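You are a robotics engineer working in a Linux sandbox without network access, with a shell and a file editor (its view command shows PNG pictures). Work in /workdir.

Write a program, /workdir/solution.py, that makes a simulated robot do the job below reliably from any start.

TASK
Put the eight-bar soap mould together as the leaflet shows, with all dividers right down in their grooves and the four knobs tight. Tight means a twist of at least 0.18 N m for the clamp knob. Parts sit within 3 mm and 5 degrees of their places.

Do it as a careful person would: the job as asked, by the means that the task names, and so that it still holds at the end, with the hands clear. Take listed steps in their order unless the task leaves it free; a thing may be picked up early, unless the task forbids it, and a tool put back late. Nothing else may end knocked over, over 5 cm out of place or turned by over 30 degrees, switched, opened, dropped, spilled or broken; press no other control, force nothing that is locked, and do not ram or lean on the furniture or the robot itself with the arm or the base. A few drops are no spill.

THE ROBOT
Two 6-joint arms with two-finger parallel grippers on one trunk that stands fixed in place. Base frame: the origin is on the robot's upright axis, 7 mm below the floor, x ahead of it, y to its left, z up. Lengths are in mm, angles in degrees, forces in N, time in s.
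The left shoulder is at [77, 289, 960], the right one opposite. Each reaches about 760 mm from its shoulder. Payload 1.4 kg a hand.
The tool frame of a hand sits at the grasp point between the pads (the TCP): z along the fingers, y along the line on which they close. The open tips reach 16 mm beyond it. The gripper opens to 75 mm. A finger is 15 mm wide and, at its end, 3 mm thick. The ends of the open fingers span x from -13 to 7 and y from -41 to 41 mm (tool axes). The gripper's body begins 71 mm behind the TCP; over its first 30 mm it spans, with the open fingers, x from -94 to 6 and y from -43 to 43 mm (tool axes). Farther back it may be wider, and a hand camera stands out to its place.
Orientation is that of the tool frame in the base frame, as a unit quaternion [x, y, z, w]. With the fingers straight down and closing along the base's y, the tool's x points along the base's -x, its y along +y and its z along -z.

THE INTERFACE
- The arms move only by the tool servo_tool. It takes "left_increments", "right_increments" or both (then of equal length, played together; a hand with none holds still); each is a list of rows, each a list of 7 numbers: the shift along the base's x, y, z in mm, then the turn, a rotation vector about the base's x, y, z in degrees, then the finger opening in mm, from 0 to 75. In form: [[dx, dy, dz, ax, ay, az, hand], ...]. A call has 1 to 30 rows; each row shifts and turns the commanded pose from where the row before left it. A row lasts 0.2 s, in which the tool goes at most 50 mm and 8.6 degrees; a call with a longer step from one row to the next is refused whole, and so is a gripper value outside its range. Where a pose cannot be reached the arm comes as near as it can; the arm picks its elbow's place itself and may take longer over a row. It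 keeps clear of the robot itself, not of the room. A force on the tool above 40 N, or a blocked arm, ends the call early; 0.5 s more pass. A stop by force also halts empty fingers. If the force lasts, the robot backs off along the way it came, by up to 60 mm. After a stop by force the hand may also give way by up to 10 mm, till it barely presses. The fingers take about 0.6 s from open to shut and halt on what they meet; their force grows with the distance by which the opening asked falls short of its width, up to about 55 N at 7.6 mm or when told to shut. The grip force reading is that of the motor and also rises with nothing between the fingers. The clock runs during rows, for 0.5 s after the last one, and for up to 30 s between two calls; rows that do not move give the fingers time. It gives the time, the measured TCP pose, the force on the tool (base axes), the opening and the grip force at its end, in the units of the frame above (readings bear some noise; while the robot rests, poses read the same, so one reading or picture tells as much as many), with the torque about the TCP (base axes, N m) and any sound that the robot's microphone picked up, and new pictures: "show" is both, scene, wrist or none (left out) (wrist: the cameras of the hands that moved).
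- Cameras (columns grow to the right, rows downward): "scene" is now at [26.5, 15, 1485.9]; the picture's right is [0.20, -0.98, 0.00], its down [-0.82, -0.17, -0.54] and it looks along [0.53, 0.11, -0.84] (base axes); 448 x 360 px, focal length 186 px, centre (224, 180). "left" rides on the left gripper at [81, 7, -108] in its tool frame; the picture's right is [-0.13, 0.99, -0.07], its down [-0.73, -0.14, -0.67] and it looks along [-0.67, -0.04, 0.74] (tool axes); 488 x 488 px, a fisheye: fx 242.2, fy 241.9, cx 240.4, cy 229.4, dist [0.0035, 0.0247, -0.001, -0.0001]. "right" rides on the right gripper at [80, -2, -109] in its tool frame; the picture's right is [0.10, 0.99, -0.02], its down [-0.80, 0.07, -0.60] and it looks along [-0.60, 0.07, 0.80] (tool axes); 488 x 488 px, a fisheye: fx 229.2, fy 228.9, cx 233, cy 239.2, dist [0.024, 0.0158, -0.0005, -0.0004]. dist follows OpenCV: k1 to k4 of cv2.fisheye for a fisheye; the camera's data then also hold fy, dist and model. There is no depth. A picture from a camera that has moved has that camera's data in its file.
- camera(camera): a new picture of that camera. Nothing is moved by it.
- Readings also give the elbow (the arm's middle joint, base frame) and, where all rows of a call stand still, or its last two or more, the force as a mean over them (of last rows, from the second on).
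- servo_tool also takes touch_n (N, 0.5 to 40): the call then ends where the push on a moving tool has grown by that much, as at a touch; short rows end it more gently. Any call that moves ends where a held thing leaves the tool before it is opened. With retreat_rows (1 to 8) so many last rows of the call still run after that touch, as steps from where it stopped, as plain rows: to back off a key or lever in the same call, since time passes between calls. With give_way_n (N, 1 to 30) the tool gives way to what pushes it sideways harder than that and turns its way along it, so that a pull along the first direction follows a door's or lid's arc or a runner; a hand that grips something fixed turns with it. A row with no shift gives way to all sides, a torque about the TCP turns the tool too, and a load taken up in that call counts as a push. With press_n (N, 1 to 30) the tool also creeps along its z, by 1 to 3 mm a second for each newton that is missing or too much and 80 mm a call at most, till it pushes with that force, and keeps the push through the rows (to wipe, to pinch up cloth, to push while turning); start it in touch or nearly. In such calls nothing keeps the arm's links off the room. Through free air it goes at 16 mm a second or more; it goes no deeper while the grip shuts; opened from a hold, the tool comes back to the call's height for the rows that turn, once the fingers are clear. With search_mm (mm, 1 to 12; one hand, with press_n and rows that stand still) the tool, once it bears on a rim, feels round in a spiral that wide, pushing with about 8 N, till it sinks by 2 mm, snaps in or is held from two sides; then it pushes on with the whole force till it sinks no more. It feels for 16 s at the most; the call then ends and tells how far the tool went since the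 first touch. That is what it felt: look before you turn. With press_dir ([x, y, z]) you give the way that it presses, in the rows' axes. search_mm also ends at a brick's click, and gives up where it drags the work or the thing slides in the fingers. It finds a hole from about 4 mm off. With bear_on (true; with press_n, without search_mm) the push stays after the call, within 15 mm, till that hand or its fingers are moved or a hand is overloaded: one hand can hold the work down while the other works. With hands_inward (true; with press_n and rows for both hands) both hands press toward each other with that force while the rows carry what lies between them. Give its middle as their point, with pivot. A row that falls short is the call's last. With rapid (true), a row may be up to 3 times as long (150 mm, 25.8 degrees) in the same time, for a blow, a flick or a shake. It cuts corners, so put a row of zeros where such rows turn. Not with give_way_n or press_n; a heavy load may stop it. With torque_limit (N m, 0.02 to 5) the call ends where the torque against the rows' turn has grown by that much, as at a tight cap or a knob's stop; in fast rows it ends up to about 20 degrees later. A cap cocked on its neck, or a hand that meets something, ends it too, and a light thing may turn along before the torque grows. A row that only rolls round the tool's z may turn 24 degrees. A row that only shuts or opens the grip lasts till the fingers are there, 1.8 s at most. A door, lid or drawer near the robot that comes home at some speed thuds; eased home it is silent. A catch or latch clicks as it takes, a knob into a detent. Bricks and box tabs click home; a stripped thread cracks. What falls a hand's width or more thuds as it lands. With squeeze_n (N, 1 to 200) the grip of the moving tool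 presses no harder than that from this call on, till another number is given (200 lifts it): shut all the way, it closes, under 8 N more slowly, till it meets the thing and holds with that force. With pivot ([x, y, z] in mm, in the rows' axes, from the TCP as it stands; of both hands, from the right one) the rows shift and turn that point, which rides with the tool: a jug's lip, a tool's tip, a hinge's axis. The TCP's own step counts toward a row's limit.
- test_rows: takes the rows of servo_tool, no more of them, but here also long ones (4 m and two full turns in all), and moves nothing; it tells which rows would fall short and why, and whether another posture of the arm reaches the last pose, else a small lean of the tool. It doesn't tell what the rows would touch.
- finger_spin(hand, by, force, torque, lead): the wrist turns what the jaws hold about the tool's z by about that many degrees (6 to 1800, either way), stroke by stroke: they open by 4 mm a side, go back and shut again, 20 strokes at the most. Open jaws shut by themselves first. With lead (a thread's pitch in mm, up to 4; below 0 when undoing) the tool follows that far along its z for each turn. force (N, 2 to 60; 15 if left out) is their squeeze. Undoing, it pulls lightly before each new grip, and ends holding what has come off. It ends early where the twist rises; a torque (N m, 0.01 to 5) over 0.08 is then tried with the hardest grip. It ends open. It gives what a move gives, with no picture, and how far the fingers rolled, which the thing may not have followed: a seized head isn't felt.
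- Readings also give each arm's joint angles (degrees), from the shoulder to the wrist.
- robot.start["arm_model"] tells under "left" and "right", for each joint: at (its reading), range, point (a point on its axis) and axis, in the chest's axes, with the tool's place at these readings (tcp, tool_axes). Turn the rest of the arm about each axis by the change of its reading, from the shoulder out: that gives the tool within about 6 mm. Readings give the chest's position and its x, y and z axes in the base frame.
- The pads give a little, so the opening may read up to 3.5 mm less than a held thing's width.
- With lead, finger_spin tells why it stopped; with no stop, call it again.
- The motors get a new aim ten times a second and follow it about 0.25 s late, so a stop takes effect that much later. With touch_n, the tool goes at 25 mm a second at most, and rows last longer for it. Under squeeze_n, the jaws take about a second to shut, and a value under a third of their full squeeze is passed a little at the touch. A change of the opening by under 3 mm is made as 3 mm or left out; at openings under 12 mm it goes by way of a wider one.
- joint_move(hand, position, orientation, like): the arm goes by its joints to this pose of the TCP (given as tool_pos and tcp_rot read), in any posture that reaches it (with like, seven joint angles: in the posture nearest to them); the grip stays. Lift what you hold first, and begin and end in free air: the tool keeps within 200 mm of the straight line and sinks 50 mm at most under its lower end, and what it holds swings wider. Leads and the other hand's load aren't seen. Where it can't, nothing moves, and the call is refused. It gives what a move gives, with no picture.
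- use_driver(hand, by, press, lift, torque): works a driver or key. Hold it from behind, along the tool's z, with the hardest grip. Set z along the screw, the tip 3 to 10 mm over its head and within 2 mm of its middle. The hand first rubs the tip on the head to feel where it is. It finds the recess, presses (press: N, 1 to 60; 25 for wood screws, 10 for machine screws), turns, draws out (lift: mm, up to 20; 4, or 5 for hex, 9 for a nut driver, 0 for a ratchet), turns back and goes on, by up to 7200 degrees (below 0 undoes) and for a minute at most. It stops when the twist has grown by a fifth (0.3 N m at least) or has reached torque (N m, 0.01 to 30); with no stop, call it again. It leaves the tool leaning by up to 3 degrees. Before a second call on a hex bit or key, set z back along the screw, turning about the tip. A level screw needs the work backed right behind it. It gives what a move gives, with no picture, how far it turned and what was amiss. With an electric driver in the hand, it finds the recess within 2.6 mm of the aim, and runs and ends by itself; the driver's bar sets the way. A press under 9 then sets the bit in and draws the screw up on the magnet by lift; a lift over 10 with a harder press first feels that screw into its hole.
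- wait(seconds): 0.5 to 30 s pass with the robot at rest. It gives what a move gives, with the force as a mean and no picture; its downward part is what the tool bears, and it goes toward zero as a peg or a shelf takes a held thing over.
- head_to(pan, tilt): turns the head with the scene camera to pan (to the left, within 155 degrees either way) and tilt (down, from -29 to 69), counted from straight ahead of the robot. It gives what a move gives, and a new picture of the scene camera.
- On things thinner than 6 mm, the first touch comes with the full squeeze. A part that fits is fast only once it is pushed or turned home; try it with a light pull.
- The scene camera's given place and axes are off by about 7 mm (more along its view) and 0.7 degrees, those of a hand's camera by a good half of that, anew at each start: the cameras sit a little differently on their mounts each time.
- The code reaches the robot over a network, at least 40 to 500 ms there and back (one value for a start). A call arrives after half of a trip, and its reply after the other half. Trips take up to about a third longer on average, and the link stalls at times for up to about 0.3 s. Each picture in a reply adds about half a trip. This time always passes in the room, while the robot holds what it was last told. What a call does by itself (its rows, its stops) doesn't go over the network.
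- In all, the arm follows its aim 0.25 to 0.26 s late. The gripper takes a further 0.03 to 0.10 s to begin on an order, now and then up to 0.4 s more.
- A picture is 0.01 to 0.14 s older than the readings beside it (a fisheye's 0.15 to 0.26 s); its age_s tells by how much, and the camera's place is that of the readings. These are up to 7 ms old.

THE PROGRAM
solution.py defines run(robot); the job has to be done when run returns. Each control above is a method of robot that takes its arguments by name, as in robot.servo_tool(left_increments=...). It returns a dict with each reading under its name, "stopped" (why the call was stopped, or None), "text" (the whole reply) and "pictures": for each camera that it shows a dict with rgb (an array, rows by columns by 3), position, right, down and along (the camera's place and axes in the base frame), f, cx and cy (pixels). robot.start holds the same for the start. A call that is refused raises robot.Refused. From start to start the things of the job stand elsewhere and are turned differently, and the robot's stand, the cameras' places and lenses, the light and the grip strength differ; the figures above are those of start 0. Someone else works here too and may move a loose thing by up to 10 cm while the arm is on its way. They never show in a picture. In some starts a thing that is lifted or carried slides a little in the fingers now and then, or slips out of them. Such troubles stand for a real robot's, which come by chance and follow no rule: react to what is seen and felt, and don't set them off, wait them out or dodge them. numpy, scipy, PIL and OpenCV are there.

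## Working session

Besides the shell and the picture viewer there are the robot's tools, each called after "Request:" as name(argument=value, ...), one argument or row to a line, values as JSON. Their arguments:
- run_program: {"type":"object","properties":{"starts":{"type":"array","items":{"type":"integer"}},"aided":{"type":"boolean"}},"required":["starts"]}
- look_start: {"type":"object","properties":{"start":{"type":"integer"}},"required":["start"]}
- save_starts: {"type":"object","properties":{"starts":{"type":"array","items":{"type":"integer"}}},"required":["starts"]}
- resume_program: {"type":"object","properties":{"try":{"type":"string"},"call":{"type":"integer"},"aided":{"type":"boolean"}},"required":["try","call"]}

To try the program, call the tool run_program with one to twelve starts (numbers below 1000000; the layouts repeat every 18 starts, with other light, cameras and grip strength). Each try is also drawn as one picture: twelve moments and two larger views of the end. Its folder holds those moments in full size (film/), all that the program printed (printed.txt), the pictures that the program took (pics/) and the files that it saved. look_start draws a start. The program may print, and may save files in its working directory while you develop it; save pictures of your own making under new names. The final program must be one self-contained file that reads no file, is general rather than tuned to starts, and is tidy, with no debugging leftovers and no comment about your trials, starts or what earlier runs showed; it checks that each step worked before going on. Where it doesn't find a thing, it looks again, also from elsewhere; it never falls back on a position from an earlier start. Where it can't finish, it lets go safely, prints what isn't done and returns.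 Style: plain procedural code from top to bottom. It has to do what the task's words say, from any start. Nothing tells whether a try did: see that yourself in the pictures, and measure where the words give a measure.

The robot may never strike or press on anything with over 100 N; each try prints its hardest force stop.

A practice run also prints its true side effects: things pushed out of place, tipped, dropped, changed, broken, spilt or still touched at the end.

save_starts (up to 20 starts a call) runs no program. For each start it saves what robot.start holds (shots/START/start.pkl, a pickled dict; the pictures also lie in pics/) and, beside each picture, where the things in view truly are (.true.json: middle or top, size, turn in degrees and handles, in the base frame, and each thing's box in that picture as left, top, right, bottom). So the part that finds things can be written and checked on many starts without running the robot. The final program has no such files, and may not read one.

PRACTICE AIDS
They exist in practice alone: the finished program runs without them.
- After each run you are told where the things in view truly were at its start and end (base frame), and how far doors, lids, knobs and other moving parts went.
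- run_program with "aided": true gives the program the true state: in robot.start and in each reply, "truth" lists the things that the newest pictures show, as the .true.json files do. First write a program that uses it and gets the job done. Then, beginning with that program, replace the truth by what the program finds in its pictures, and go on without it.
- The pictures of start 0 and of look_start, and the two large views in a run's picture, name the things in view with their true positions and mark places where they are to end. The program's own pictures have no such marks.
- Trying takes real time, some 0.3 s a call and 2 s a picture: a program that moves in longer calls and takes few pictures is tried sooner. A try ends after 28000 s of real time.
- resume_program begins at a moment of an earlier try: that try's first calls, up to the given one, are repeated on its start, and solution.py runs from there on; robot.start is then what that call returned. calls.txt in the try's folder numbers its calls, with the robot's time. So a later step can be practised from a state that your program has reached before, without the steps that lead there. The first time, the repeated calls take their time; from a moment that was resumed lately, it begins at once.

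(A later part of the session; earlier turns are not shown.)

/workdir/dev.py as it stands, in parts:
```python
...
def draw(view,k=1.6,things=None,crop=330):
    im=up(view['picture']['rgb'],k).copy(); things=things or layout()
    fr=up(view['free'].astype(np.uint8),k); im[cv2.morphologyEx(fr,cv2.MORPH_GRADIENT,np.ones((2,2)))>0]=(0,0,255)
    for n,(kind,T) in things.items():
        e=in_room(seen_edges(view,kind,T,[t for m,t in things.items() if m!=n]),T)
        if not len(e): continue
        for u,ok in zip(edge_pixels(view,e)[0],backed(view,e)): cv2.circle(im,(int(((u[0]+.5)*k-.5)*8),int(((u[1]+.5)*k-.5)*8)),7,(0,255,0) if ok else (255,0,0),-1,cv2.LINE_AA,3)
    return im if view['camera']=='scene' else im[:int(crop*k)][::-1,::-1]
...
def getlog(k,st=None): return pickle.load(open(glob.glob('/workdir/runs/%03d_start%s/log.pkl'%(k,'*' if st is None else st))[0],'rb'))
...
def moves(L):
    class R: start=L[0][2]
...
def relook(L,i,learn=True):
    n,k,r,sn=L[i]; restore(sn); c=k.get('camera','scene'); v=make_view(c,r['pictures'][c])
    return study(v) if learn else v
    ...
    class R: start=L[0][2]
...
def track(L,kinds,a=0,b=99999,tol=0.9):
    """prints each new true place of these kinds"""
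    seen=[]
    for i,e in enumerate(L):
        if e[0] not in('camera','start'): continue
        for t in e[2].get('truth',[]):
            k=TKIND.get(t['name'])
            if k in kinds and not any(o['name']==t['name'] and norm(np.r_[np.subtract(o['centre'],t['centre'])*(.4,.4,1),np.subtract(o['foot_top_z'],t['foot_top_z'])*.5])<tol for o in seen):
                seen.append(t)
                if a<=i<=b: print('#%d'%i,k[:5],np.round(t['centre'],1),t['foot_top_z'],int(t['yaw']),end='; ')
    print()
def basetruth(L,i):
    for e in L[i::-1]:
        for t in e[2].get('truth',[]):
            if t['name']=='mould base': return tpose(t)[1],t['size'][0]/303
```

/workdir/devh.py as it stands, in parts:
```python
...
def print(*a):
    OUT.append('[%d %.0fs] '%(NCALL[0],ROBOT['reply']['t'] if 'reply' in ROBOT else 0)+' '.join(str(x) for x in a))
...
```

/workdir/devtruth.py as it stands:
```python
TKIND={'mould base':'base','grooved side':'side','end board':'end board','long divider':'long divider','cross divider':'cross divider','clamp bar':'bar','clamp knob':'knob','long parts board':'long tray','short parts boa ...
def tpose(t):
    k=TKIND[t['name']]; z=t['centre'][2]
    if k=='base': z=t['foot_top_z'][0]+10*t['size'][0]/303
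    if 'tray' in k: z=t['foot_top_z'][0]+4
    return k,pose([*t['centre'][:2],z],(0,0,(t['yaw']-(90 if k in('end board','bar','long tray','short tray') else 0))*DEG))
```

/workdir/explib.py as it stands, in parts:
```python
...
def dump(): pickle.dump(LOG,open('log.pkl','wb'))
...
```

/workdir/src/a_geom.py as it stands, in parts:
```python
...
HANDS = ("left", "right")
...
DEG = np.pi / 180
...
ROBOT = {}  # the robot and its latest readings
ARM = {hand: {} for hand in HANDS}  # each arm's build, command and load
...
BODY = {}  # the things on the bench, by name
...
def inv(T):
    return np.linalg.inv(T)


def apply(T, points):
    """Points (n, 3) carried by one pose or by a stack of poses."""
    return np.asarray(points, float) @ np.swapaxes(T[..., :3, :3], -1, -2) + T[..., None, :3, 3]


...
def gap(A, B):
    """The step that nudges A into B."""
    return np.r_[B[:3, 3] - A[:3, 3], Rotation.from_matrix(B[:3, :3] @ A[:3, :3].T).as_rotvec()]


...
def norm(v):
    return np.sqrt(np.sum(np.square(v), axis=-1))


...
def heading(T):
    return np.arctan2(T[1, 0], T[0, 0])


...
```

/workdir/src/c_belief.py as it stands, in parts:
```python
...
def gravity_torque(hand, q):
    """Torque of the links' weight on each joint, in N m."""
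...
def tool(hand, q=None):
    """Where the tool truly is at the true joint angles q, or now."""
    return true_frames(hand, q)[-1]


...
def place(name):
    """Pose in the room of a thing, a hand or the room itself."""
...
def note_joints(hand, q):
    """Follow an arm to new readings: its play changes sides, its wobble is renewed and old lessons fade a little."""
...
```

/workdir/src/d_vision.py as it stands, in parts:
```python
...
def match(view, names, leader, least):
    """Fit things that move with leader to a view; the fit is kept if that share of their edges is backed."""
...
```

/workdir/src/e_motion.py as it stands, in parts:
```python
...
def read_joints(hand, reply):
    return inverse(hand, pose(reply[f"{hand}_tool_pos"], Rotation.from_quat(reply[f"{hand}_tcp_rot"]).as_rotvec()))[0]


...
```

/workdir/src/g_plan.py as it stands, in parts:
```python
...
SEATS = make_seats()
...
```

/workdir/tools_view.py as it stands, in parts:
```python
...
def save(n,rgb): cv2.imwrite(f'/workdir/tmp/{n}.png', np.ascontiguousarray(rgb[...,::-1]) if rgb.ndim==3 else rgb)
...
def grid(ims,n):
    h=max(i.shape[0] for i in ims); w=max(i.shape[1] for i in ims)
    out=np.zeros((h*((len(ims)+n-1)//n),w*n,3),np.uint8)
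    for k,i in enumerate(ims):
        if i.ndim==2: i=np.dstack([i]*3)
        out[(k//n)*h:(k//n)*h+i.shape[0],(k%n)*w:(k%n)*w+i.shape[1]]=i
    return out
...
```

View /workdir/runs/014_start3/film.png

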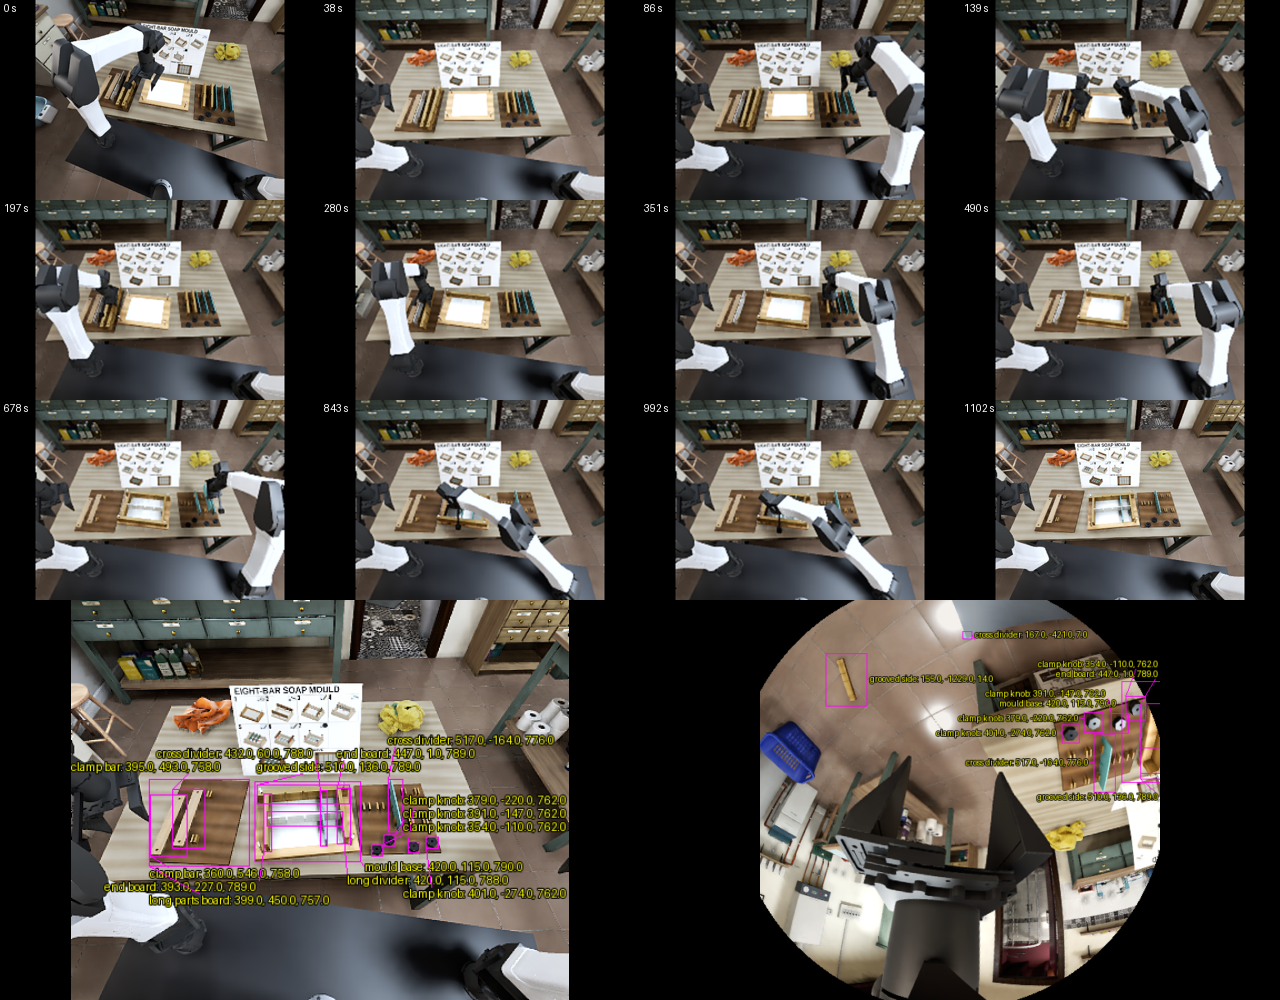

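```bash
cd /workdir && cat >> dev.py <<'EOF'
def onbase(L,a,b,kinds=None,every=False):
    """true poses in the base's axes (nominal mm) of parts over the base, whenever they change"""
    last=[];lb=None
    for i in range(a,min(b,len(L))):
        e=L[i]; B,s=basetruth(L,i); o=[]
        for t in e[2].get('truth',[]):
            k=TKIND.get(t['name']); p=apply(inv(B),[t['centre']])[0]/s
            if k in (kinds or SEATS) and abs(p[0])<170 and abs(p[1])<130:
                o.append((k[0].upper(),np.r_[p[:2],p[2]-SEATS[k][0][2,3],(t['yaw']-heading(B)/DEG+45)%90-45 if k!='knob' else 0,t['tilt']]))
        new=[x for x in o if not any(y[0]==x[0] and np.abs(x[1]-y[1]).max()<1.6 for y in last)]
        mv=lb is not None and norm(gap(lb,B)*[1,1,1,60,60,60])>1.6
        if lb is None or mv: lb=B
        rows=e[1].get('left_increments',e[1].get('right_increments',[]))
        if (new or mv) and i>a: print('#%d(%d)'%(i,len(rows)),*['%s[%.0f %.0f %.0f y%.0f t%.0f]'%(x[0],*x[1]) for x in new],'base%s'%B[:2,3] if mv else '',end='| ')
        last=[y for y in last if not any(y[0]==x[0] and norm(x[1][:2]-y[1][:2])<20 for x in new)]+new
    print('\n')
EOF
cat > t1.py <<'EOF'
from dev import *
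onbase(getlog(14,3),346,450)
onbase(getlog(14,2),470,500)
onbase(getlog(14,8),335,380)
EOF
python t1.py; python lg.py 14 3 344 384 m;  python lg.py 14 8 230 540 | cut -c1-1500
```

```text
#348(8) C[-1 -1 50 y0 t1] | #349(11) C[1 -1 45 y0 t1] | #351(11) C[-1 0 53 y0 t1] | #352(11) C[1 -2 49 y0 t1] | #354(11) C[-1 -2 52 y0 t1] | #355(11) C[1 -3 45 y0 t1] | #357(30) C[0 0 42 y0 t0] | #359(30) S[0 91 0 y0 t0] | #361(5) C[-1 -2 49 y0 t1] | #362(11) C[1 -1 50 y0 t0] | #364(30) C[0 1 41 y0 t0] | #366(18) C[-1 1 30 y0 t2] | #367(13) C[0 0 20 y0 t1] | #371(2) C[0 0 17 y0 t1] | #372(11) S[-1 90 14 y0 t2] C[1 -5 56 y1 t2] | #373(4) S[-1 90 0 y0 t0] C[1 1 91 y0 t0] | #375(9) C[2 -4 48 y1 t2] | #376(11) C[-1 -2 48 y1 t1] | #378(11) C[-1 -3 51 y1 t1] | #379(30) C[0 0 42 y1 t0] | #381(18) C[0 1 28 y1 t1] | #382(13) S[1 -90 0 y0 t2] C[0 1 10 y1 t0] | #387(11) S[1 -91 10 y0 t2] S[0 90 17 y0 t3] C[55 -1 11 y0 t3] C[1 -1 47 y0 t2] | #388(4) S[0 -91 0 y0 t0] S[0 89 51 y0 t1] C[55 0 4 y0 t1] C[2 -3 81 y1 t2] | #390(7) S[0 90 18 y0 t1] C[1 -3 46 y0 t1] | #391(11) S[0 90 14 y0 t0] C[1 -3 45 y1 t2] | #394(11) S[0 90 17 y0 t1] C[1 -3 46 y0 t1] | #396(11) S[0 90 23 y0 t0] C[0 -3 53 y0 t1] | #397(11) S[0 90 27 y0 t1] C[1 -4 55 y0 t1] | #399(30) S[-1 90 12 y0 t2] C[0 -1 43 y0 t1] | #400(30) S[-1 90 1 y0 t2] C[0 -1 33 y0 t1] | #402(18) S[0 -90 0 y0 t2] S[-1 91 0 y0 t0] C[54 0 -0 y0 t0] C[0 1 25 y0 t2] | #403(13) C[0 0 15 y0 t1] | #407(2) S[1 -91 0 y0 t0] | #408(11) S[1 -91 24 y0 t1] C[1 -1 61 y0 t1] | #409(4) S[0 -90 0 y0 t0] C[1 -2 89 y0 t1] | #411(8) C[-1 0 54 y0 t0] | #412(11) C[-3 4 56 y0 t2] | #415(11) C[0 -1 56 y0 t1] | #417(11) C[-1 0 53 y0 t0] | #418(30) C[0 -1 41 y0 t0] | #420(18) C[-1 1 29 y0 t2] | #421(13) S[0 -90 0 y0 t2] C[-1 0 9 y0 t1] | #426(11) S[1 -91 13 y0 t2] S[0 90 6 y0 t2] C[55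 0 3 y0 t2] C[0 -1 43 y0 t1] | #427(5) S[0 -91 0 y0 t0] S[0 90 0 y0 t0] C[55 0 -0 y0 t0] C[0 1 93 y0 t0] | #429(9) C[0 -3 46 y0 t2] | #432(11) C[-1 -2 50 y0 t1] | #433(30) C[0 -1 42 y0 t0] | #435(18) C[-1 1 31 y0 t2] | #436(13) S[0 -90 0 y0 t2] C[-1 0 12 y0 t1] | #441(11) S[1 -91 16 y0 t1] C[1 -1 50 y0 t1] | #442(4) S[-1 -92 55 y0 t2] C[-1 -2 90 y0 t1] | #448(27) base[420. 115.]| 

#472(8) C[54 -1 47 y1 t2] | #473(11) C[55 4 47 y0 t2] | #475(11) C[55 2 46 y0 t2] | #478(30) S[2 -90 0 y0 t2] C[55 1 40 y1 t1] | #480(5) C[55 1 44 y0 t1] | #483(30) C[55 1 40 y1 t1] | #485(5) C[55 1 44 y0 t0] | #489(11) S[2 -89 0 y1 t0] C[56 -3 52 y1 t0] | #491(11) C[55 -0 52 y0 t0] | #492(30) S[2 -89 0 y0 t2] L[1 1 -0 y0 t0] C[55 1 40 y1 t1] | #494(17) E[113 2 0 y1 t0] C[55 1 13 y1 t1] | #495(13) S[2 -90 0 y0 t0] S[-1 90 0 y0 t2] C[55 -0 1 y1 t0] | 

#346(8) C[140 61 115 y-1 t2] | #347(8) C[0 -4 91 y0 t0] | #349(8) C[1 -1 52 y0 t1] | #352(30) C[0 0 43 y0 t1] | #356(18) C[-0 1 22 y0 t1] | #357(13) C[-0 1 6 y0 t1] | #361(2) S[0 -89 1 y0 t2] C[-0 1 3 y0 t1] | #362(11) S[0 -89 1 y0 t0] E[113 -1 1 y0 t0] C[1 -2 44 y0 t1] | #363(5) C[0 -3 86 y0 t1] | #365(8) C[1 -1 56 y0 t0] | #366(11) C[-0 1 55 y0 t0] | #368(11) C[1 -3 49 y0 t0] | #369(11) C[3 -1 49 y0 t0] | #371(11) C[1 1 51 y0 t0] | #372(11) C[1 -1 52 y0 t0] | #374(30) C[-0 1 42 y0 t0] | #376(18) E[113 1 1 y0 t0] C[-0 1 26 y0 t1] | #377(13) C[-0 1 4 y0 t0] | 


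344/795s seat_part r X2 f m[1.1 1.2] [42.7 43.9] m[1.7 1.7] [42.8 44.7] f m[1.8 1.8] [42. 44.1] m[0.6 0.6] [41.9 43.4] f m[1. 1.] [41.5 42.1] m[1.4 1.4] [41.6 42.2] f m[2.5 2.5] [26.6 31.8] f
368/859s inspect_load r
368/859s Trouble: the arm finds no place to look from
372/867s seat_part r X2 f m[1.7 1.8] [42.4 43.5] m[1.7 1.7] [42.7 43.] f m[3.4 3.4] [25. 30.] f
383/896s inspect_load r
383/896s Trouble: the arm finds no place to look from
; 240/494s seat_part l L; 265/553s check_seated l L; 266/553s take X1 r; 271/564s Trouble: the Xis not where it was; 273/567s search_for cross divider; 273/567s search_at 0.5; 283/583s take X3 r; 296/611s seat_part r X3; 316/654s check_seated r X3; 319/658s press_on X3 -1.0 10.0; 333/694s take X2 r; 345/718s seat_part r X2; 358/752s inspect_load r; 358/752s Trouble: the arm finds no place to look from; 362/759s seat_part r X2; 378/795s inspect_load r; 378/795s Trouble: the arm finds no place to look from; 382/802s seat_part r X2; 404/859s inspect_load r; 404/859s Trouble: the arm finds no place to look from; 408/866s seat_part r X2; 419/896s inspect_load r; 419/896s Trouble: the arm finds no place to look from; 423/903s seat_part r X2; 449/971s inspect_load r; 449/971s Trouble: the arm finds no place to look from; 453/977s seat_part r X2; 482/1046s inspect_load r; 482/1046s Trouble: the arm finds no place to look from; 486/1053s seat_part r X2; 509/1115s inspect_load r; 509/1115s Trouble: the arm finds no place to look from; 513/1122s seat_part r X2; 526/1155s inspect_load r; 526/1155s Trouble: the arm finds no place to look from; 526/1155s Giving up: too much went wrong; 527/1157s set_down r !!#528 1 (r hand): the force on the tool changed by as much as was asked; the commanded pose now lies on the row's l; 534/1171s Not done: 2 x cross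 divider; 534/1171s Not done: 2 x bar; 534/1171s Not done: 4 x knob; 534/1171s real 2215 cpu 94
```

```bash
cd /workdir && python lg.py 14 8 344 359 l | cut -c1-200; cat > t1.py <<'EOF'
from dev import *
ims=[]
for st,i in ((8,358),(3,368),(8,271),(1,334),(2,850),(2,876)):
    L=getlog(14,st); v=relook(L,i); ims.append(draw(v,1.0,crop=400)); print(st,i,{k:(round(b[0],2),b[1]) for k,b in v['backing'].items() if 'knob' in k or 'cross' in k})
save('a',grid(ims,3))
EOF
python t1.py | sed 's/np.float64//g'
```

```text
    #345 r bae:0.67/163 si2:0.70/137 en1:0.87/83 cr1:0.18/130 cr2:0.96/50 held [-37.8 -0.4 13.7 0. -32. 0.3] w3.5
345/718s seat_part r X2
    #348 r bae:0.83/196 si1:0.85/285 si2:0.72/306 lor:0.80/196 en1:0.82/119 en2:0.84/119 cr3:0.90/98 cr1:0.12/93 ba1:0.87/78 cr2:0.92/49 held [-37.7 -0.4 13.9 0.1 -32. 0.3] w3.5
    #351 r bae:0.66/181 si1:0.87/271 si2:0.66/235 lor:0.77/172 en1:0.69/108 en2:0.87/111 cr3:0.95/85 cr1:0.14/80 ba1:0.75/68 cr2:0.90/50 held [-37.7 -0.4 13.7 0.1 -32. 0.3] w3.5
    #353 r bae:0.67/175 si1:0.87/259 si2:0.66/216 lor:0.84/168 en1:0.73/107 en2:0.83/109 cr3:0.91/80 cr1:0.23/77 ba1:0.68/66 cr2:0.87/47 held [-37.6 -0.4 13.6 0.1 -32. 0.3] w3.5
    #355 r bae:0.70/174 si1:0.87/258 si2:0.65/217 lor:0.81/166 en1:0.75/107 en2:0.83/109 cr3:0.96/80 cr1:0.26/78 ba1:0.68/65 cr2:0.83/47 held [-37.5 -0.4 13.5 0.1 -32. 0.3] w3.5
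    #358 r bae:0.80/136 si1:0.90/202 si2:0.56/135 lor:0.69/106 en1:0.70/94 en2:0.68/99 held [-37.5 -0.4 13.5 0.1 -32. 0.3] w3.5
358/752s inspect_load r
358/752s Trouble: the arm finds no place to look from
8 358 {'cross divider 3': ((0.83), 58), 'cross divider 1': ((0.63), 54)}
3 368 {'cross divider 1': ((0.9), 59), 'cross divider 3': ((0.3), 66)}
8 271 {'cross divider 2': ((0.8), 167), 'cross divider 3': ((0.8), 153), 'knob 4': ((0.81), 37), 'cross divider 1': ((0.4), 117)}
1 334 {'cross divider 3': ((0.23), 154), 'knob 4': ((0.86), 22)}
2 850 {'knob 3': ((0.68), 69), 'knob 2': ((0.53), 75)}
2 876 {'knob 4': ((0.31), 71), 'knob 3': ((0.77), 30)}
```

View /workdir/tmp/a.png

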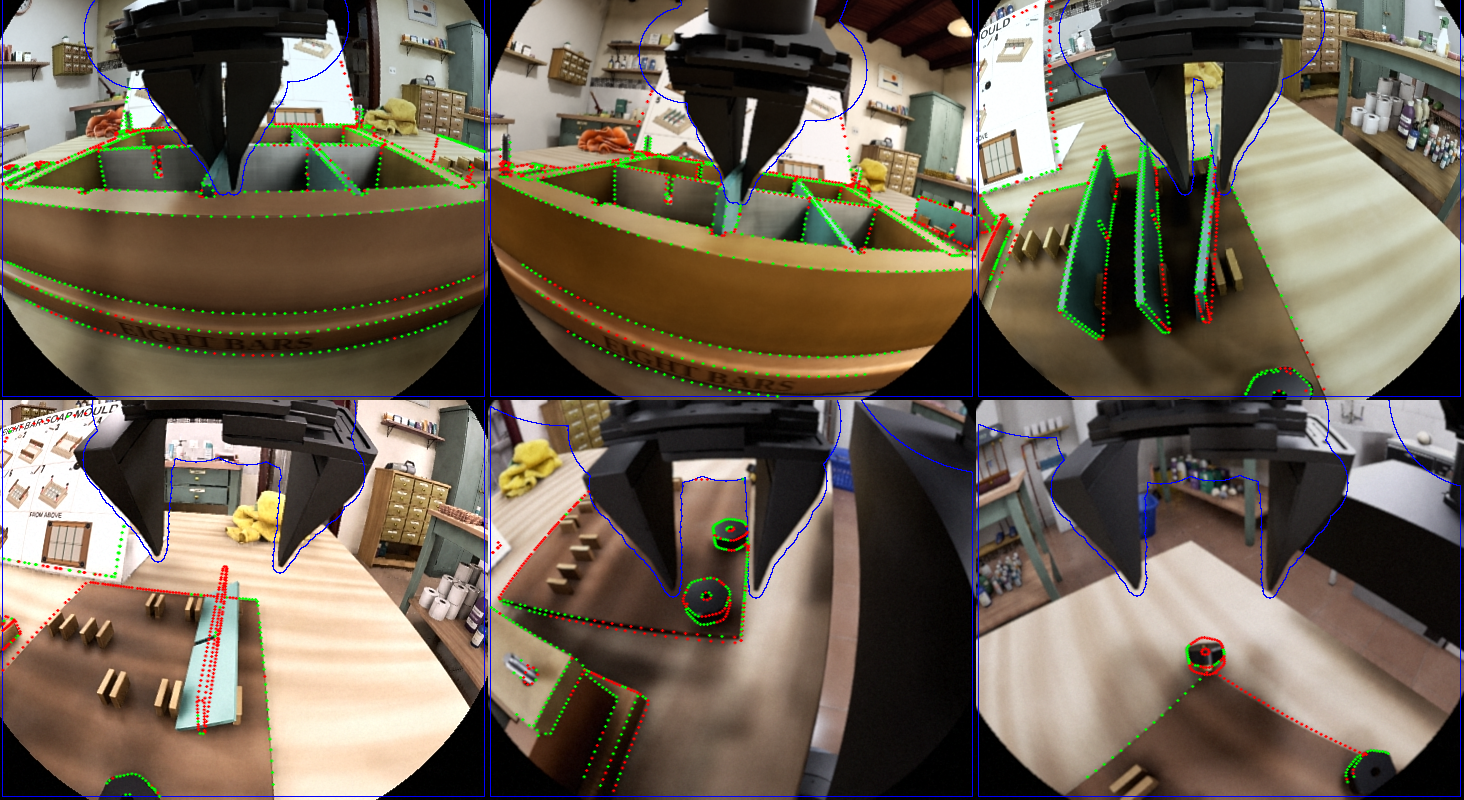

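```bash
cd /workdir && cat > t1.py <<'EOF'
from dev import *
for st in (1,2,3,4,6,8,9):
    L=getlog(14,st); seen=[]; print('start',st,end=': '); tr={}
    for i,e in enumerate(L[:620]):
        B,s=basetruth(L,i); rows=np.array(e[1].get('left_increments',e[1].get('right_increments',[[0]*7])))
        for t in e[2].get('truth',[]):
            p=apply(inv(B),[t['centre']])[0]/s
            if 'divider' in t['name'] and p[2]<24 and t['tilt']>3 and not any(abs(o['tilt']-t['tilt'])<3 and norm(np.subtract(o['centre'],t['centre']))<12 for o in seen):
                seen.append(t); print('#%d(%d o%d) tilt%d z%s'%(i,len(rows),rows[0,6],t['tilt'],np.round(np.subtract(t['foot_top_z'],B[2,3]-2*s))),end='; ')
            if 'short parts' in t['name']:
                c=np.r_[t['centre'][:2],t['yaw']*2]
                if 'c' in tr and norm(c-tr['c'])>1.5: print('#%d(%d o%d) tray%s'%(i,len(rows),rows[0,6],c-tr['c']),end='; '); tr['c']=c
                tr.setdefault('c',c)
    print()
EOF
python t1.py; python lg.py 14 9 0 400 | cut -c1-1800;  python lg.py 14 1 150 340 | cut -c1-1500; python lg.py 14 8 150 272 | cut -c1-600
```

```text
start 1: #108(2 o0) tray[0. 0. 2.]; #309(2 o0) tilt4 z[ 0. 43.]; #309(2 o0) tilt58 z[-1. 26.]; #309(2 o0) tray[1. 4. 0.]; 
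start 2: #297(2 o0) tray[0. 2. 0.]; #464(2 o0) tilt4 z[ 0. 42.]; #525(2 o0) tilt4 z[ 0. 43.]; #525(2 o0) tilt5 z[ 0. 42.]; 
start 3: #293(2 o0) tray[0. 2. 0.]; #460(18 o0) tilt33 z[-75.  60.]; #462(2 o13) tilt52 z[-741. -674.]; #463(8 o13) tilt90 z[-748. -744.]; 
start 4: 
start 6: 
start 8: #179(2 o0) tilt9 z[-0. 45.]; #179(2 o0) tray[1. 2. 0.]; #341(2 o0) tilt43 z[-0. 36.]; 
start 9: #214(2 o0) tray[0. 2. 0.]; #323(2 o0) tilt5 z[ 0. 45.]; #355(2 o0) tilt37 z[ 0. 38.]; #355(2 o0) tray[-1. -2.  0.]; #358(11 o0) tilt58 z[ 0. 27.]; 
; 0/0s survey; 19/48s search_at 0.1; 27/64s search_at 0.1; 36/86s draw_base; 70/160s find_base_again; 72/164s take S1 l; 83/185s seat_part l S1; 104/234s check_seated l S1; 107/237s press_on S1 1.0 10.0; 117/257s take S2 l; 127/276s seat_part l S2; 143/314s check_seated l S2; 146/318s take E2 l; 157/339s seat_part l E2; 171/375s check_seated l E2; 174/379s press_on E2 -0.2 10.0; 184/400s press_on E2 0.0 16.0; 194/421s press_on E2 1.0 22.0; 206/444s take E1 r; 218/470s rest r E1; 228/489s take E1 l; 239/514s seat_part l E1; 256/558s check_seated l E1; 257/558s take L l; 269/581s seat_part l L; 272/586s inspect_load l; 292/649s inspect_load l; 312/703s check_seated l L; 315/706s take X1 r; 327/734s seat_part r X1; 345/776s check_seated r X1; 346/776s take X2 r; 359/805s seat_part r X2; 381/864s inspect_load r; 392/887s check_seated r X2; 393/887s Trouble: the Xis not in its seat; 395/890s take X3 r; 397/894s Trouble: the Xis not where it was; 399/898s search_for cross divider; 399/898s search_at 0.5
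; 155/352s rest r E2; 165/371s take E2 l; 179/404s seat_part l E2; 201/458s check_seated l E2; 204/461s press_on E2 -0.9 10.0; 216/487s press_on E2 -0.5 16.0; 225/506s take L l; 237/530s seat_part l L; 258/583s check_seated l L; 259/583s take X1 r; 270/607s seat_part r X1; 290/653s check_seated r X1; 293/656s press_on X1 0.8 10.0; 302/674s take X2 r; 313/696s seat_part r X2; 330/734s check_seated r X2; 331/734s take X3 r; 334/740s Trouble: the Xis not where it was; 336/743s search_for cross divider; 336/743s search_at 0.5
; 157/332s seat_part r E1; 172/364s check_seated r E1; 173/364s take E2 r; 183/382s rest r E2; 193/401s take E2 l; 205/428s seat_part l E2; 222/468s check_seated l E2; 223/468s Trouble: cannot convert float NaN to integer; 225/471s Trouble: cannot convert float NaN to integer; 227/473s Trouble: cannot convert float NaN to integer; 229/475s take L l; 240/494s seat_part l L; 265/553s check_seated l L; 266/553s take X1 r; 271/564s Trouble: the Xis not where it was
```

```bash
cd /workdir && cat > t1.py <<'EOF'
from dev import *
D=[]
for st in (1,2,3,4,6,8,9):
    L=getlog(14,st); M=moves(L)
    for m in M:
        c=m['c']
        if len(c)==12 and np.all(np.diff(c[1:10,1])[:-1]*np.diff(c[1:10,1])[1:]<0):
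            D.append(dict(st=st,h=m['h'],i=m['i'],e=c[-1]-m['q1'],e0=c[-1]-m['q0'],last=c[-2]-c[-1],q=m['q1'],g=gravity_torque(m['h'],m['q1']*DEG),w=m['r'][m['h']+'_grip_width'],tau=m['tau']))
pickle.dump(D,open('tmp/ease.pkl','wb')); print(len(D))
for st in (1,2,4,6,9):
  for h in HANDS:
    d=[x for x in D if x['st']==st and x['h']==h]; E=np.array([x['e'] for x in d]); print(st,h[0],len(d),'med',np.median(E,0),'sd',1.48*np.median(abs(E-np.median(E,0)),0))
for x in [x for x in D if x['st']==3 and 348<x['i']<380]: print(x['i'],x['e'],x['e0'],x['last'])
EOF
python t1.py
```

```text
590
1 l 20 med [ 0.02 -0.3  -0.43  0.14 -0.1   0.03] sd [0.07 0.17 0.32 0.23 0.22 0.06]
1 r 13 med [-0.01 -0.31 -0.03 -0.11  0.04 -0.1 ] sd [0.12 0.18 0.15 0.15 0.13 0.07]
2 l 77 med [-0.67 -2.4  -2.    3.35  0.33 -1.16] sd [0.6  2.06 2.5  3.62 0.99 0.6 ]
2 r 62 med [ 0.06 -0.9   0.72 -0.43 -0.72 -0.3 ] sd [0.32 0.46 0.83 1.   0.71 0.99]
4 l 39 med [-0.01 -0.23 -0.05 -0.1   0.01 -0.08] sd [0.12 0.41 0.57 0.39 0.29 0.24]
4 r 114 med [ 0.1   0.15 -0.84  0.21 -0.07  0.12] sd [ 1.76 10.03 10.33  3.32  0.69 75.96]
6 l 28 med [ 0.02 -0.19 -0.33  0.13  0.03  0.05] sd [0.07 0.21 0.24 0.29 0.08 0.13]
6 r 81 med [-0.02 -0.2   0.02 -0.41  0.06  0.02] sd [0.26 0.69 1.6  1.82 1.21 0.29]
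9 l 19 med [-0.02 -0.45 -0.29  0.33 -0.13 -0.12] sd [0.08 0.32 0.24 0.33 0.11 0.12]
9 r 12 med [ 0.1  -0.29 -0.04 -0.01 -0.03 -0.06] sd [0.09 0.21 0.23 0.09 0.2  0.13]
349 [-0.09 -0.86 -0.03 -0.2  -0.12  0.14] [ 0.15 -0.72  1.   -0.86 -0.31 -0.2 ] [-0.15 -0.41  0.21 -0.21  0.26 -0.2 ]
351 [ 0.05 -0.53  0.52 -0.4  -0.21 -0.22] [-0.03 -1.17 -0.28  0.19 -0.14  0.21] [ 0.14 -0.4   0.2  -0.19 -0.27 -0.29]
352 [ 0.06 -0.35 -0.35 -0.14 -0.09  0.1 ] [ 0.13 -0.4   0.74 -0.45 -0.41 -0.48] [-0.14 -0.44  0.27 -0.26 -0.23 -0.21]
354 [-0.04 -0.6   0.77 -0.74 -0.11 -0.06] [ 0.04 -0.3  -0.63 -0.06  0.    0.2 ] [-0.14 -0.44  0.29 -0.28 -0.23 -0.21]
355 [-0.07 -0.59 -0.3  -0.13 -0.16 -0.08] [-0.06 -0.62  1.15 -0.98 -0.19 -0.12] [ 0.13 -0.46  0.33 -0.32 -0.22 -0.18]
362 [ 0.02 -0.37 -0.38 -0.09 -0.02 -0.  ] [ 0.01 -0.48 -0.24 -0.13 -0.64  0.02] [-0.15 -0.51  0.41 -0.39  0.31 -0.23]
376 [ 0.   -0.66 -0.07 -0.3   0.01  0.14] [ 0.26 -0.61 -0.07 -1.04 -0.34 -0.21] [ 0.13 -0.41  0.22 -0.23  0.27 -0.18]
378 [-0.13 -0.49 -0.18 -0.33  0.06 -0.09] [-0.11 -1.07  0.44 -0.57 -0.13  0.11] [ 0.16 -0.54  0.51 -0.49 -0.31 -0.16]
```

```bash
cd /workdir && cat >> dev.py <<'EOF'
def state_at(L,i):
    """belief just after call i, from the last picture before it"""
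    j=max(k for k in range(i+1) if L[k][0]=='camera'); v=relook(L,j)
    for e in L[j+1:i+1]:
        ROBOT['reply']=e[2]
        for h in HANDS: note_joints(h,read_joints(h,e[2])); ARM[h]['width']=e[2][h+'_grip_width']
    return v
def events(k,st,word):
    import re
    return [(int(m[1]),m[2]) for m in (re.match(r'\[(\d+) \d+s\] %s ?(.*)'%word,l) for l in open('/workdir/runs/%03d_start%d/out.txt'%(k,st))) if m]
def nearest(e,kind,p):
    c=[t for t in e[2].get('truth',[]) if TKIND.get(t['name'])==kind]
    return min(c,key=lambda t:norm(np.subtract(t['centre'],p))) if c else None
EOF
cat > t1.py <<'EOF'
from dev import *
for st in (1,2,8,9,6):
    L=getlog(14,st); print('start',st)
    for i,s in events(14,st,'shut_on'):
        h,name=s.split(' ',1); state_at(L,i); kind=BODY[name]['kind']; R=inv(tool(h))@place(name); y=tool(h)[:3,1]
        a=nearest(L[i],kind,place(name)[:3,3]); b=nearest(L[i+3],kind,a['centre'])
        tm=(np.subtract(L[i+3][2][h+'_tool_pos'],L[i][2][h+'_tool_pos']))@y
        print(' %s%s#%d n%d bel %.1f part %.1f tool %.1f yaw%d t%.1f'%(name[0],name[-1],i,len(L[i][1][h+'_increments']),R[1,3],-np.subtract(b['centre'],a['centre'])@y,tm,b['yaw']-a['yaw'],L[i+1][2]['t']-L[i][2]['t']),end=';')
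    print()
EOF
python t1.py
```

```text
start 1
 s2#43 n11 bel 0.5 part -1.0 tool -0.5 yaw0 t2.1; s1#72 n11 bel -0.9 part -1.0 tool -0.7 yaw0 t2.1; e1#107 n11 bel 1.1 part 0.0 tool -0.5 yaw1 t1.9; e2#150 n11 bel 0.2 part 0.0 tool 0.1 yaw1 t2.3; e2#174 n10 bel 0.3 part 0.0 tool -0.0 yaw0 t2.3; lr#232 n11 bel -1.1 part -1.0 tool -0.1 yaw-1 t2.5; c1#265 n10 bel -0.9 part -2.2 tool 0.3 yaw0 t2.6; c2#308 n10 bel -0.7 part -2.0 tool -1.2 yaw0 t2.6;
start 2
 s1#43 n11 bel 0.1 part 1.0 tool 0.5 yaw0 t2.4; s2#74 n11 bel -0.2 part 1.0 tool 0.9 yaw0 t2.4; s2#96 n11 bel 0.1 part 1.0 tool 0.3 yaw0 t2.2; s2#117 n11 bel -0.3 part 0.0 tool 0.0 yaw0 t2.3; e1#234 n11 bel -1.0 part -1.0 tool -1.0 yaw0 t2.2; e2#296 n11 bel -0.6 part -1.0 tool -1.5 yaw0 t2.1; e2#320 n11 bel -0.4 part 2.2 tool 0.2 yaw0 t2.2; lr#395 n11 bel -0.1 part 1.0 tool -0.3 yaw0 t2.4; c1#463 n10 bel 0.2 part 0.0 tool -1.1 yaw0 t2.5; c2#524 n11 bel -0.1 part 1.2 tool 0.4 yaw0 t2.7; c3#589 n10 bel 0.3 part -0.9 tool -0.0 yaw1 t2.5; b1#636 n11 bel -1.1 part -1.0 tool 0.3 yaw0 t2.4; b2#682 n11 bel -0.3 part 1.0 tool -0.2 yaw0 t2.3; k1#757 n11 bel -0.7 part 0.0 tool -0.8 yaw-1 t2.2; k4#914 n11 bel -0.2 part -1.4 tool -0.1 yaw-1 t2.4; k3#1007 n11 bel -1.1 part 0.0 tool -0.1 yaw0 t2.4;
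start 8
 s1#88 n11 bel 0.9 part 0.0 tool 0.3 yaw0 t2.3; s2#119 n11 bel -0.6 part 0.0 tool -0.8 yaw0 t2.2; e1#152 n11 bel -0.7 part -0.0 tool -2.3 yaw0 t2.1; e2#178 n11 bel -0.7 part -1.1 tool -1.9 yaw0 t2.0; e2#200 n11 bel -2.4 part -2.7 tool 0.6 yaw0 t2.2; lr#235 n11 bel -1.3 part 0.0 tool -0.4 yaw0 t2.4; c3#291 n11 bel -0.0 part 0.0 tool 0.1 yaw0 t2.3; c2#340 n11 bel -1.5 part 0.0 tool -0.3 yaw-1 t2.3;
start 9
 s1#78 n10 bel -0.3 part 1.0 tool 0.3 yaw-1 t2.4; s2#122 n11 bel -0.6 part 0.0 tool -0.2 yaw0 t2.2; e2#152 n11 bel 0.7 part 0.0 tool 0.6 yaw0 t2.4; e1#213 n11 bel 0.9 part -1.1 tool -1.7 yaw0 t2.2; e1#234 n11 bel 0.6 part 0.4 tool 0.5 yaw0 t2.3; lr#264 n10 bel -0.4 part 0.0 tool -0.1 yaw0 t2.5; c1#322 n11 bel -0.6 part -0.9 tool -0.3 yaw0 t2.7; c2#354 n11 bel 0.3 part 1.1 tool 0.1 yaw0 t2.6; c2#414 n11 bel -2.0 part 0.0 tool 0.1 yaw0 t1.5;
start 6
 s1#76 n11 bel -1.0 part 0.0 tool -0.3 yaw0 t2.0; s1#98 n11 bel -0.1 part 0.7 tool -0.5 yaw0 t2.2; s2#129 n11 bel -0.9 part 0.0 tool -0.2 yaw-1 t2.0; s2#153 n11 bel 0.3 part -1.0 tool -0.7 yaw0 t2.0; e1#189 n11 bel 0.3 part 1.0 tool -0.7 yaw0 t2.1; e2#229 n11 bel 0.7 part 0.0 tool 0.0 yaw0 t2.1; e2#252 n10 bel -0.3 part 0.0 tool 0.1 yaw-1 t2.1; lr#300 n11 bel -0.7 part 0.1 tool 0.8 yaw0 t2.5; c1#330 n11 bel -0.2 part -1.0 tool -0.7 yaw0 t2.0; c2#364 n11 bel 0.3 part 0.0 tool -0.2 yaw1 t2.3; c3#416 n11 bel -0.2 part -1.0 tool 0.2 yaw1 t2.4; b1#457 n11 bel -0.0 part -1.0 tool 0.5 yaw0 t1.8; b2#498 n7 bel 0.6 part 1.0 tool -0.4 yaw0 t2.2; k1#533 n8 bel -0.1 part 0.0 tool -0.2 yaw0 t2.2; k2#626 n11 bel 0.7 part 1.1 tool -0.4 yaw0 t2.0; k3#752 n12 bel 8.5 part 0.0 tool 0.8 yaw0 t3.7; k3#771 n12 bel 7.3 part 0.0 tool 0.0 yaw0 t3.6; k4#803 n11 bel 1.6 part -1.2 tool 0.2 yaw0 t4.4; k3#865 n11 bel 5.2 part -4.1 tool -0.1 yaw4 t2.4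;
```

```bash
cd /workdir && python lg.py 14 6 740 900 pe | cut -c1-420; python lg.py 14 4 600 1000 m | cut -c1-200;  cat > t1.py <<'EOF'
from dev import *
L=getlog(14,6)
for i in range(745,756): print(i,L[i][0][:3],len(L[i][1].get('right_increments',[])),L[i][2].get('right_tool_pos'),L[i][2].get('right_joint angles'),L[i][2].get('right_force'),L[i][2].get('right_grip_width'))
ims=[]
for st,i in ((6,749),(6,769),(6,862),(4,788)):
    L=getlog(14,st); i=max(k for k in range(i+1) if L[k][0]=='camera'); v=relook(L,i); ims.append(draw(v,.8,crop=400))
save('a',grid(ims,4))
EOF
python t1.py
```

```text
 | plan K3 take r 0.3 seat (([0. , 0. , 11.3]), 32) | plan K4 take r 0.3 seat (([0. , 0. , 11.3]), 32)
741/1642s take K3 r !!#745 !!#747 !!#748 !!#749 !!#750 !!#751 !!#752
755/1661s Trouble: the fingers did not close on the K3 | plan K3 take r 0.3 seat (([-0. , -0. , 11.3]), 32) | plan K4 take r 0.3 seat (([0. , 0. , 11.3]), 32)
759/1667s take K3 r !!#764 !!#766 !!#767 !!#768 !!#769 !!#770 !!#771
774/1689s Trouble: the fingers did not close on the K3 | plan K3 take r 0.9 seat (([-0. , 0. , 10.6]), 40) | plan K4 take r 1.0 seat (([0. , 0. , 10.6]), 40)
778/1696s take K3 r
782/1705s Trouble: the Kis not where it was
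784/1708s search_for knob
784/1708s search_at 0.5 | K3 0.77 [291.6 -311.6 749.2] -5 1 | plan K3 take r 1.7 seat (([0. , 0. , 10.6]), 40) | plan K4 take r 0.9 seat (([0. , 0. , 11.3]), 32)
794/1727s take K4 r !!#799stops so far: 1, the hardest at 40 N', ' 3 (r hand): the force on the tool passed its limit at 40 N (the readi !!#800heard: thud, thud', 'stops so far: 1, the hardest at 40 N']
806/1754s Trouble: the fingers did not close on the K4 | plan K3 take r 1.9 seat (([-0. , -0. , 11.6]), 23) | plan K4 take r 1.0 seat (([0. , 0. , 10.6]), 40)
810/1760s take K4 r
814/1771s Trouble: the Kis not where it was
816/1774s search_for knob
816/1774s search_at 0.5
824/1787s search_at 0.5
832/1802s search_at 0.5
840/1816s search_at 0.5 | K4 0.35 [265. -762.6 736.6] 104 88
848/1829s search_at 0.5 | K4 0.60 [222.5 -229.6 742.3] 76 58 | plan K3 take r 1.8 seat (([0. , 0. , 18.2]), 32) | plan K4 take l inf seat (([0. , -0. , 10.8]), 24)
856/1844s take K3 r
870/1874s inspect_load r
870/1874s Trouble: the arm finds no place to look from | plan K3 seat r 0.0
873/1879s seat_part r K3
879/1891s inspect_load r
886/1903s set_down r !!#887stops so far: 1, the hardest at 40 N', " 5 (r hand): the force on the tool changed by as much as was asked; th
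891/1911s Trouble: the K3 does not sit in the fingers as it should
893/1913s search_for knob
893/1913s search_at 0.5
 !!#625 17 (r hand): the held thing l the tool'] !!#630 3 (r hand): the torque grew by the amount asked'] !!#642 3 (r hand): the torque grew by the amount asked'] !!#652 3 (r hand): the torque grew by
672/1437s take K2 r
685/1462s seat_part r K2 f m[1. 1.] [6.2 6.2]
695/1485s tighten K2 m[0.4 0.4] [6.6 6.6] !!#743 14 (r hand): the torque grew by the amount asked'] !!#749 15 (r hand): the torque grew by the amount asked']
751/1634s take K3 r !!#759
764/1656s seat_part r K3 f m[3.7 3.7] [14.8 14.8] f m[3.6 3.6] [14. 14.] f m[3.5 3.5] [14.4 14.4] f m[3.2 3.2] [14.6 14.6]
784/1715s inspect_load r
791/1725s set_down r !!#792 2 (r hand): the force on the tool changed by as much as was asked; the commanded pose now lies on the row's l
796/1733s Trouble: the K3 does not sit in the fingers as it should
798/1735s search_for knob
798/1735s search_at 0.5
807/1754s search_at 0.5
815/1768s search_at 0.5
823/1782s search_at 0.5
829/1792s search_at 0.5
838/1811s take K4 r
851/1840s seat_part r K4 f m[4.4 4.4] [23.8 23.8] f m[4.9 4.9] [24.1 24.1] f m[3. 3.] [24.1 24.1] f m[3.4 3.4] [24.1 24.1]
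876/1909s inspect_load r
880/1915s Trouble: the arm finds no place to look from
884/1921s seat_part r K4 f m[3.8 3.8] [24.5 24.5] f m[5. 5.] [24.1 24.1] !!#899 !!#901 !!#902 f m[2.8 2.8] [13.9 13.9] f m[4.1 4.1] [13.8 13.8]
909/1982s inspect_load r
913/1986s Trouble: the arm finds no place to look from
917/1993s seat_part r K4 f m[34.4 34.4] [14.3 14.3] f !!#930stops so far: 1, the hardest at 40 N', ' 2 (r hand): the force on the tool passed its limit at 40 N (the readi m[41.9 41.9] [21.5 21.5] !!#9
942/2035s inspect_load r
946/2043s Trouble: the arm finds no place to look from
950/2050s seat_part r K4 f m[38.9 38.9] [-2.7 -2.7]
966/2082s tighten K4
970/2093s Trouble: the base is not where it was
972/2098s find_base_again
975/2106s tighten K4 m[40.9 40.9] [-3.5 -3.5]
978/2116s Trouble: the Kis not on its stud
980/2118s take K4 l
982/2121s Trouble: the Kis not where it was
984/2124s search_for knob
984/2124s search_at 0.5
992/2136s search_at 0.5
1000/2148s take K4 l
745 ser 7 [290.3, -316.9, 807.3] [6.3, -5.0, 0.0, 155.5, 5.1, 105.8, 4.3] [-0.7, -1.9, 1.2] 48.0
746 cam 0 None None None None
747 ser 11 [290.3, -316.9, 807.3] [6.3, -5.0, 0.0, 155.5, 5.1, 105.8, 4.3] [-0.1, -0.5, 1.0] 48.0
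748 ser 11 [290.3, -316.9, 807.3] [6.3, -5.0, 0.0, 155.5, 5.1, 105.8, 4.3] [-0.5, -1.3, 1.3] 48.0
749 ser 11 [290.3, -316.9, 807.3] [6.3, -5.0, 0.0, 155.5, 5.1, 105.8, 4.3] [0.6, -0.5, 1.1] 48.0
750 ser 12 [290.3, -316.9, 807.3] [6.3, -5.0, 0.0, 155.5, 5.1, 105.8, 4.3] [0.4, -0.9, 1.1] 48.0
751 ser 12 [290.3, -316.9, 807.3] [6.3, -5.0, 0.0, 155.5, 5.1, 105.8, 4.3] [-0.1, -1.7, 1.2] 48.0
752 ser 12 [290.3, -316.9, 807.3] [6.3, -5.0, 0.0, 155.5, 5.1, 105.8, 4.3] [-0.1, -1.0, 0.7] 48.0
753 ser 2 [290.7, -316.3, 805.8] [6.6, -4.6, 0.0, 155.7, 4.4, 106.2, 4.9] [-0.9, -0.1, 0.9] 0.0
754 ser 2 [290.7, -316.3, 805.8] [6.6, -4.6, 0.0, 155.7, 4.4, 106.2, 4.9] [0.9, 0.2, 0.6] 0.0
755 ser 2 [290.7, -316.3, 805.8] [6.6, -4.6, 0.0, 155.7, 4.4, 106.2, 4.9] [0.2, -0.6, 0.4] 0.0
```

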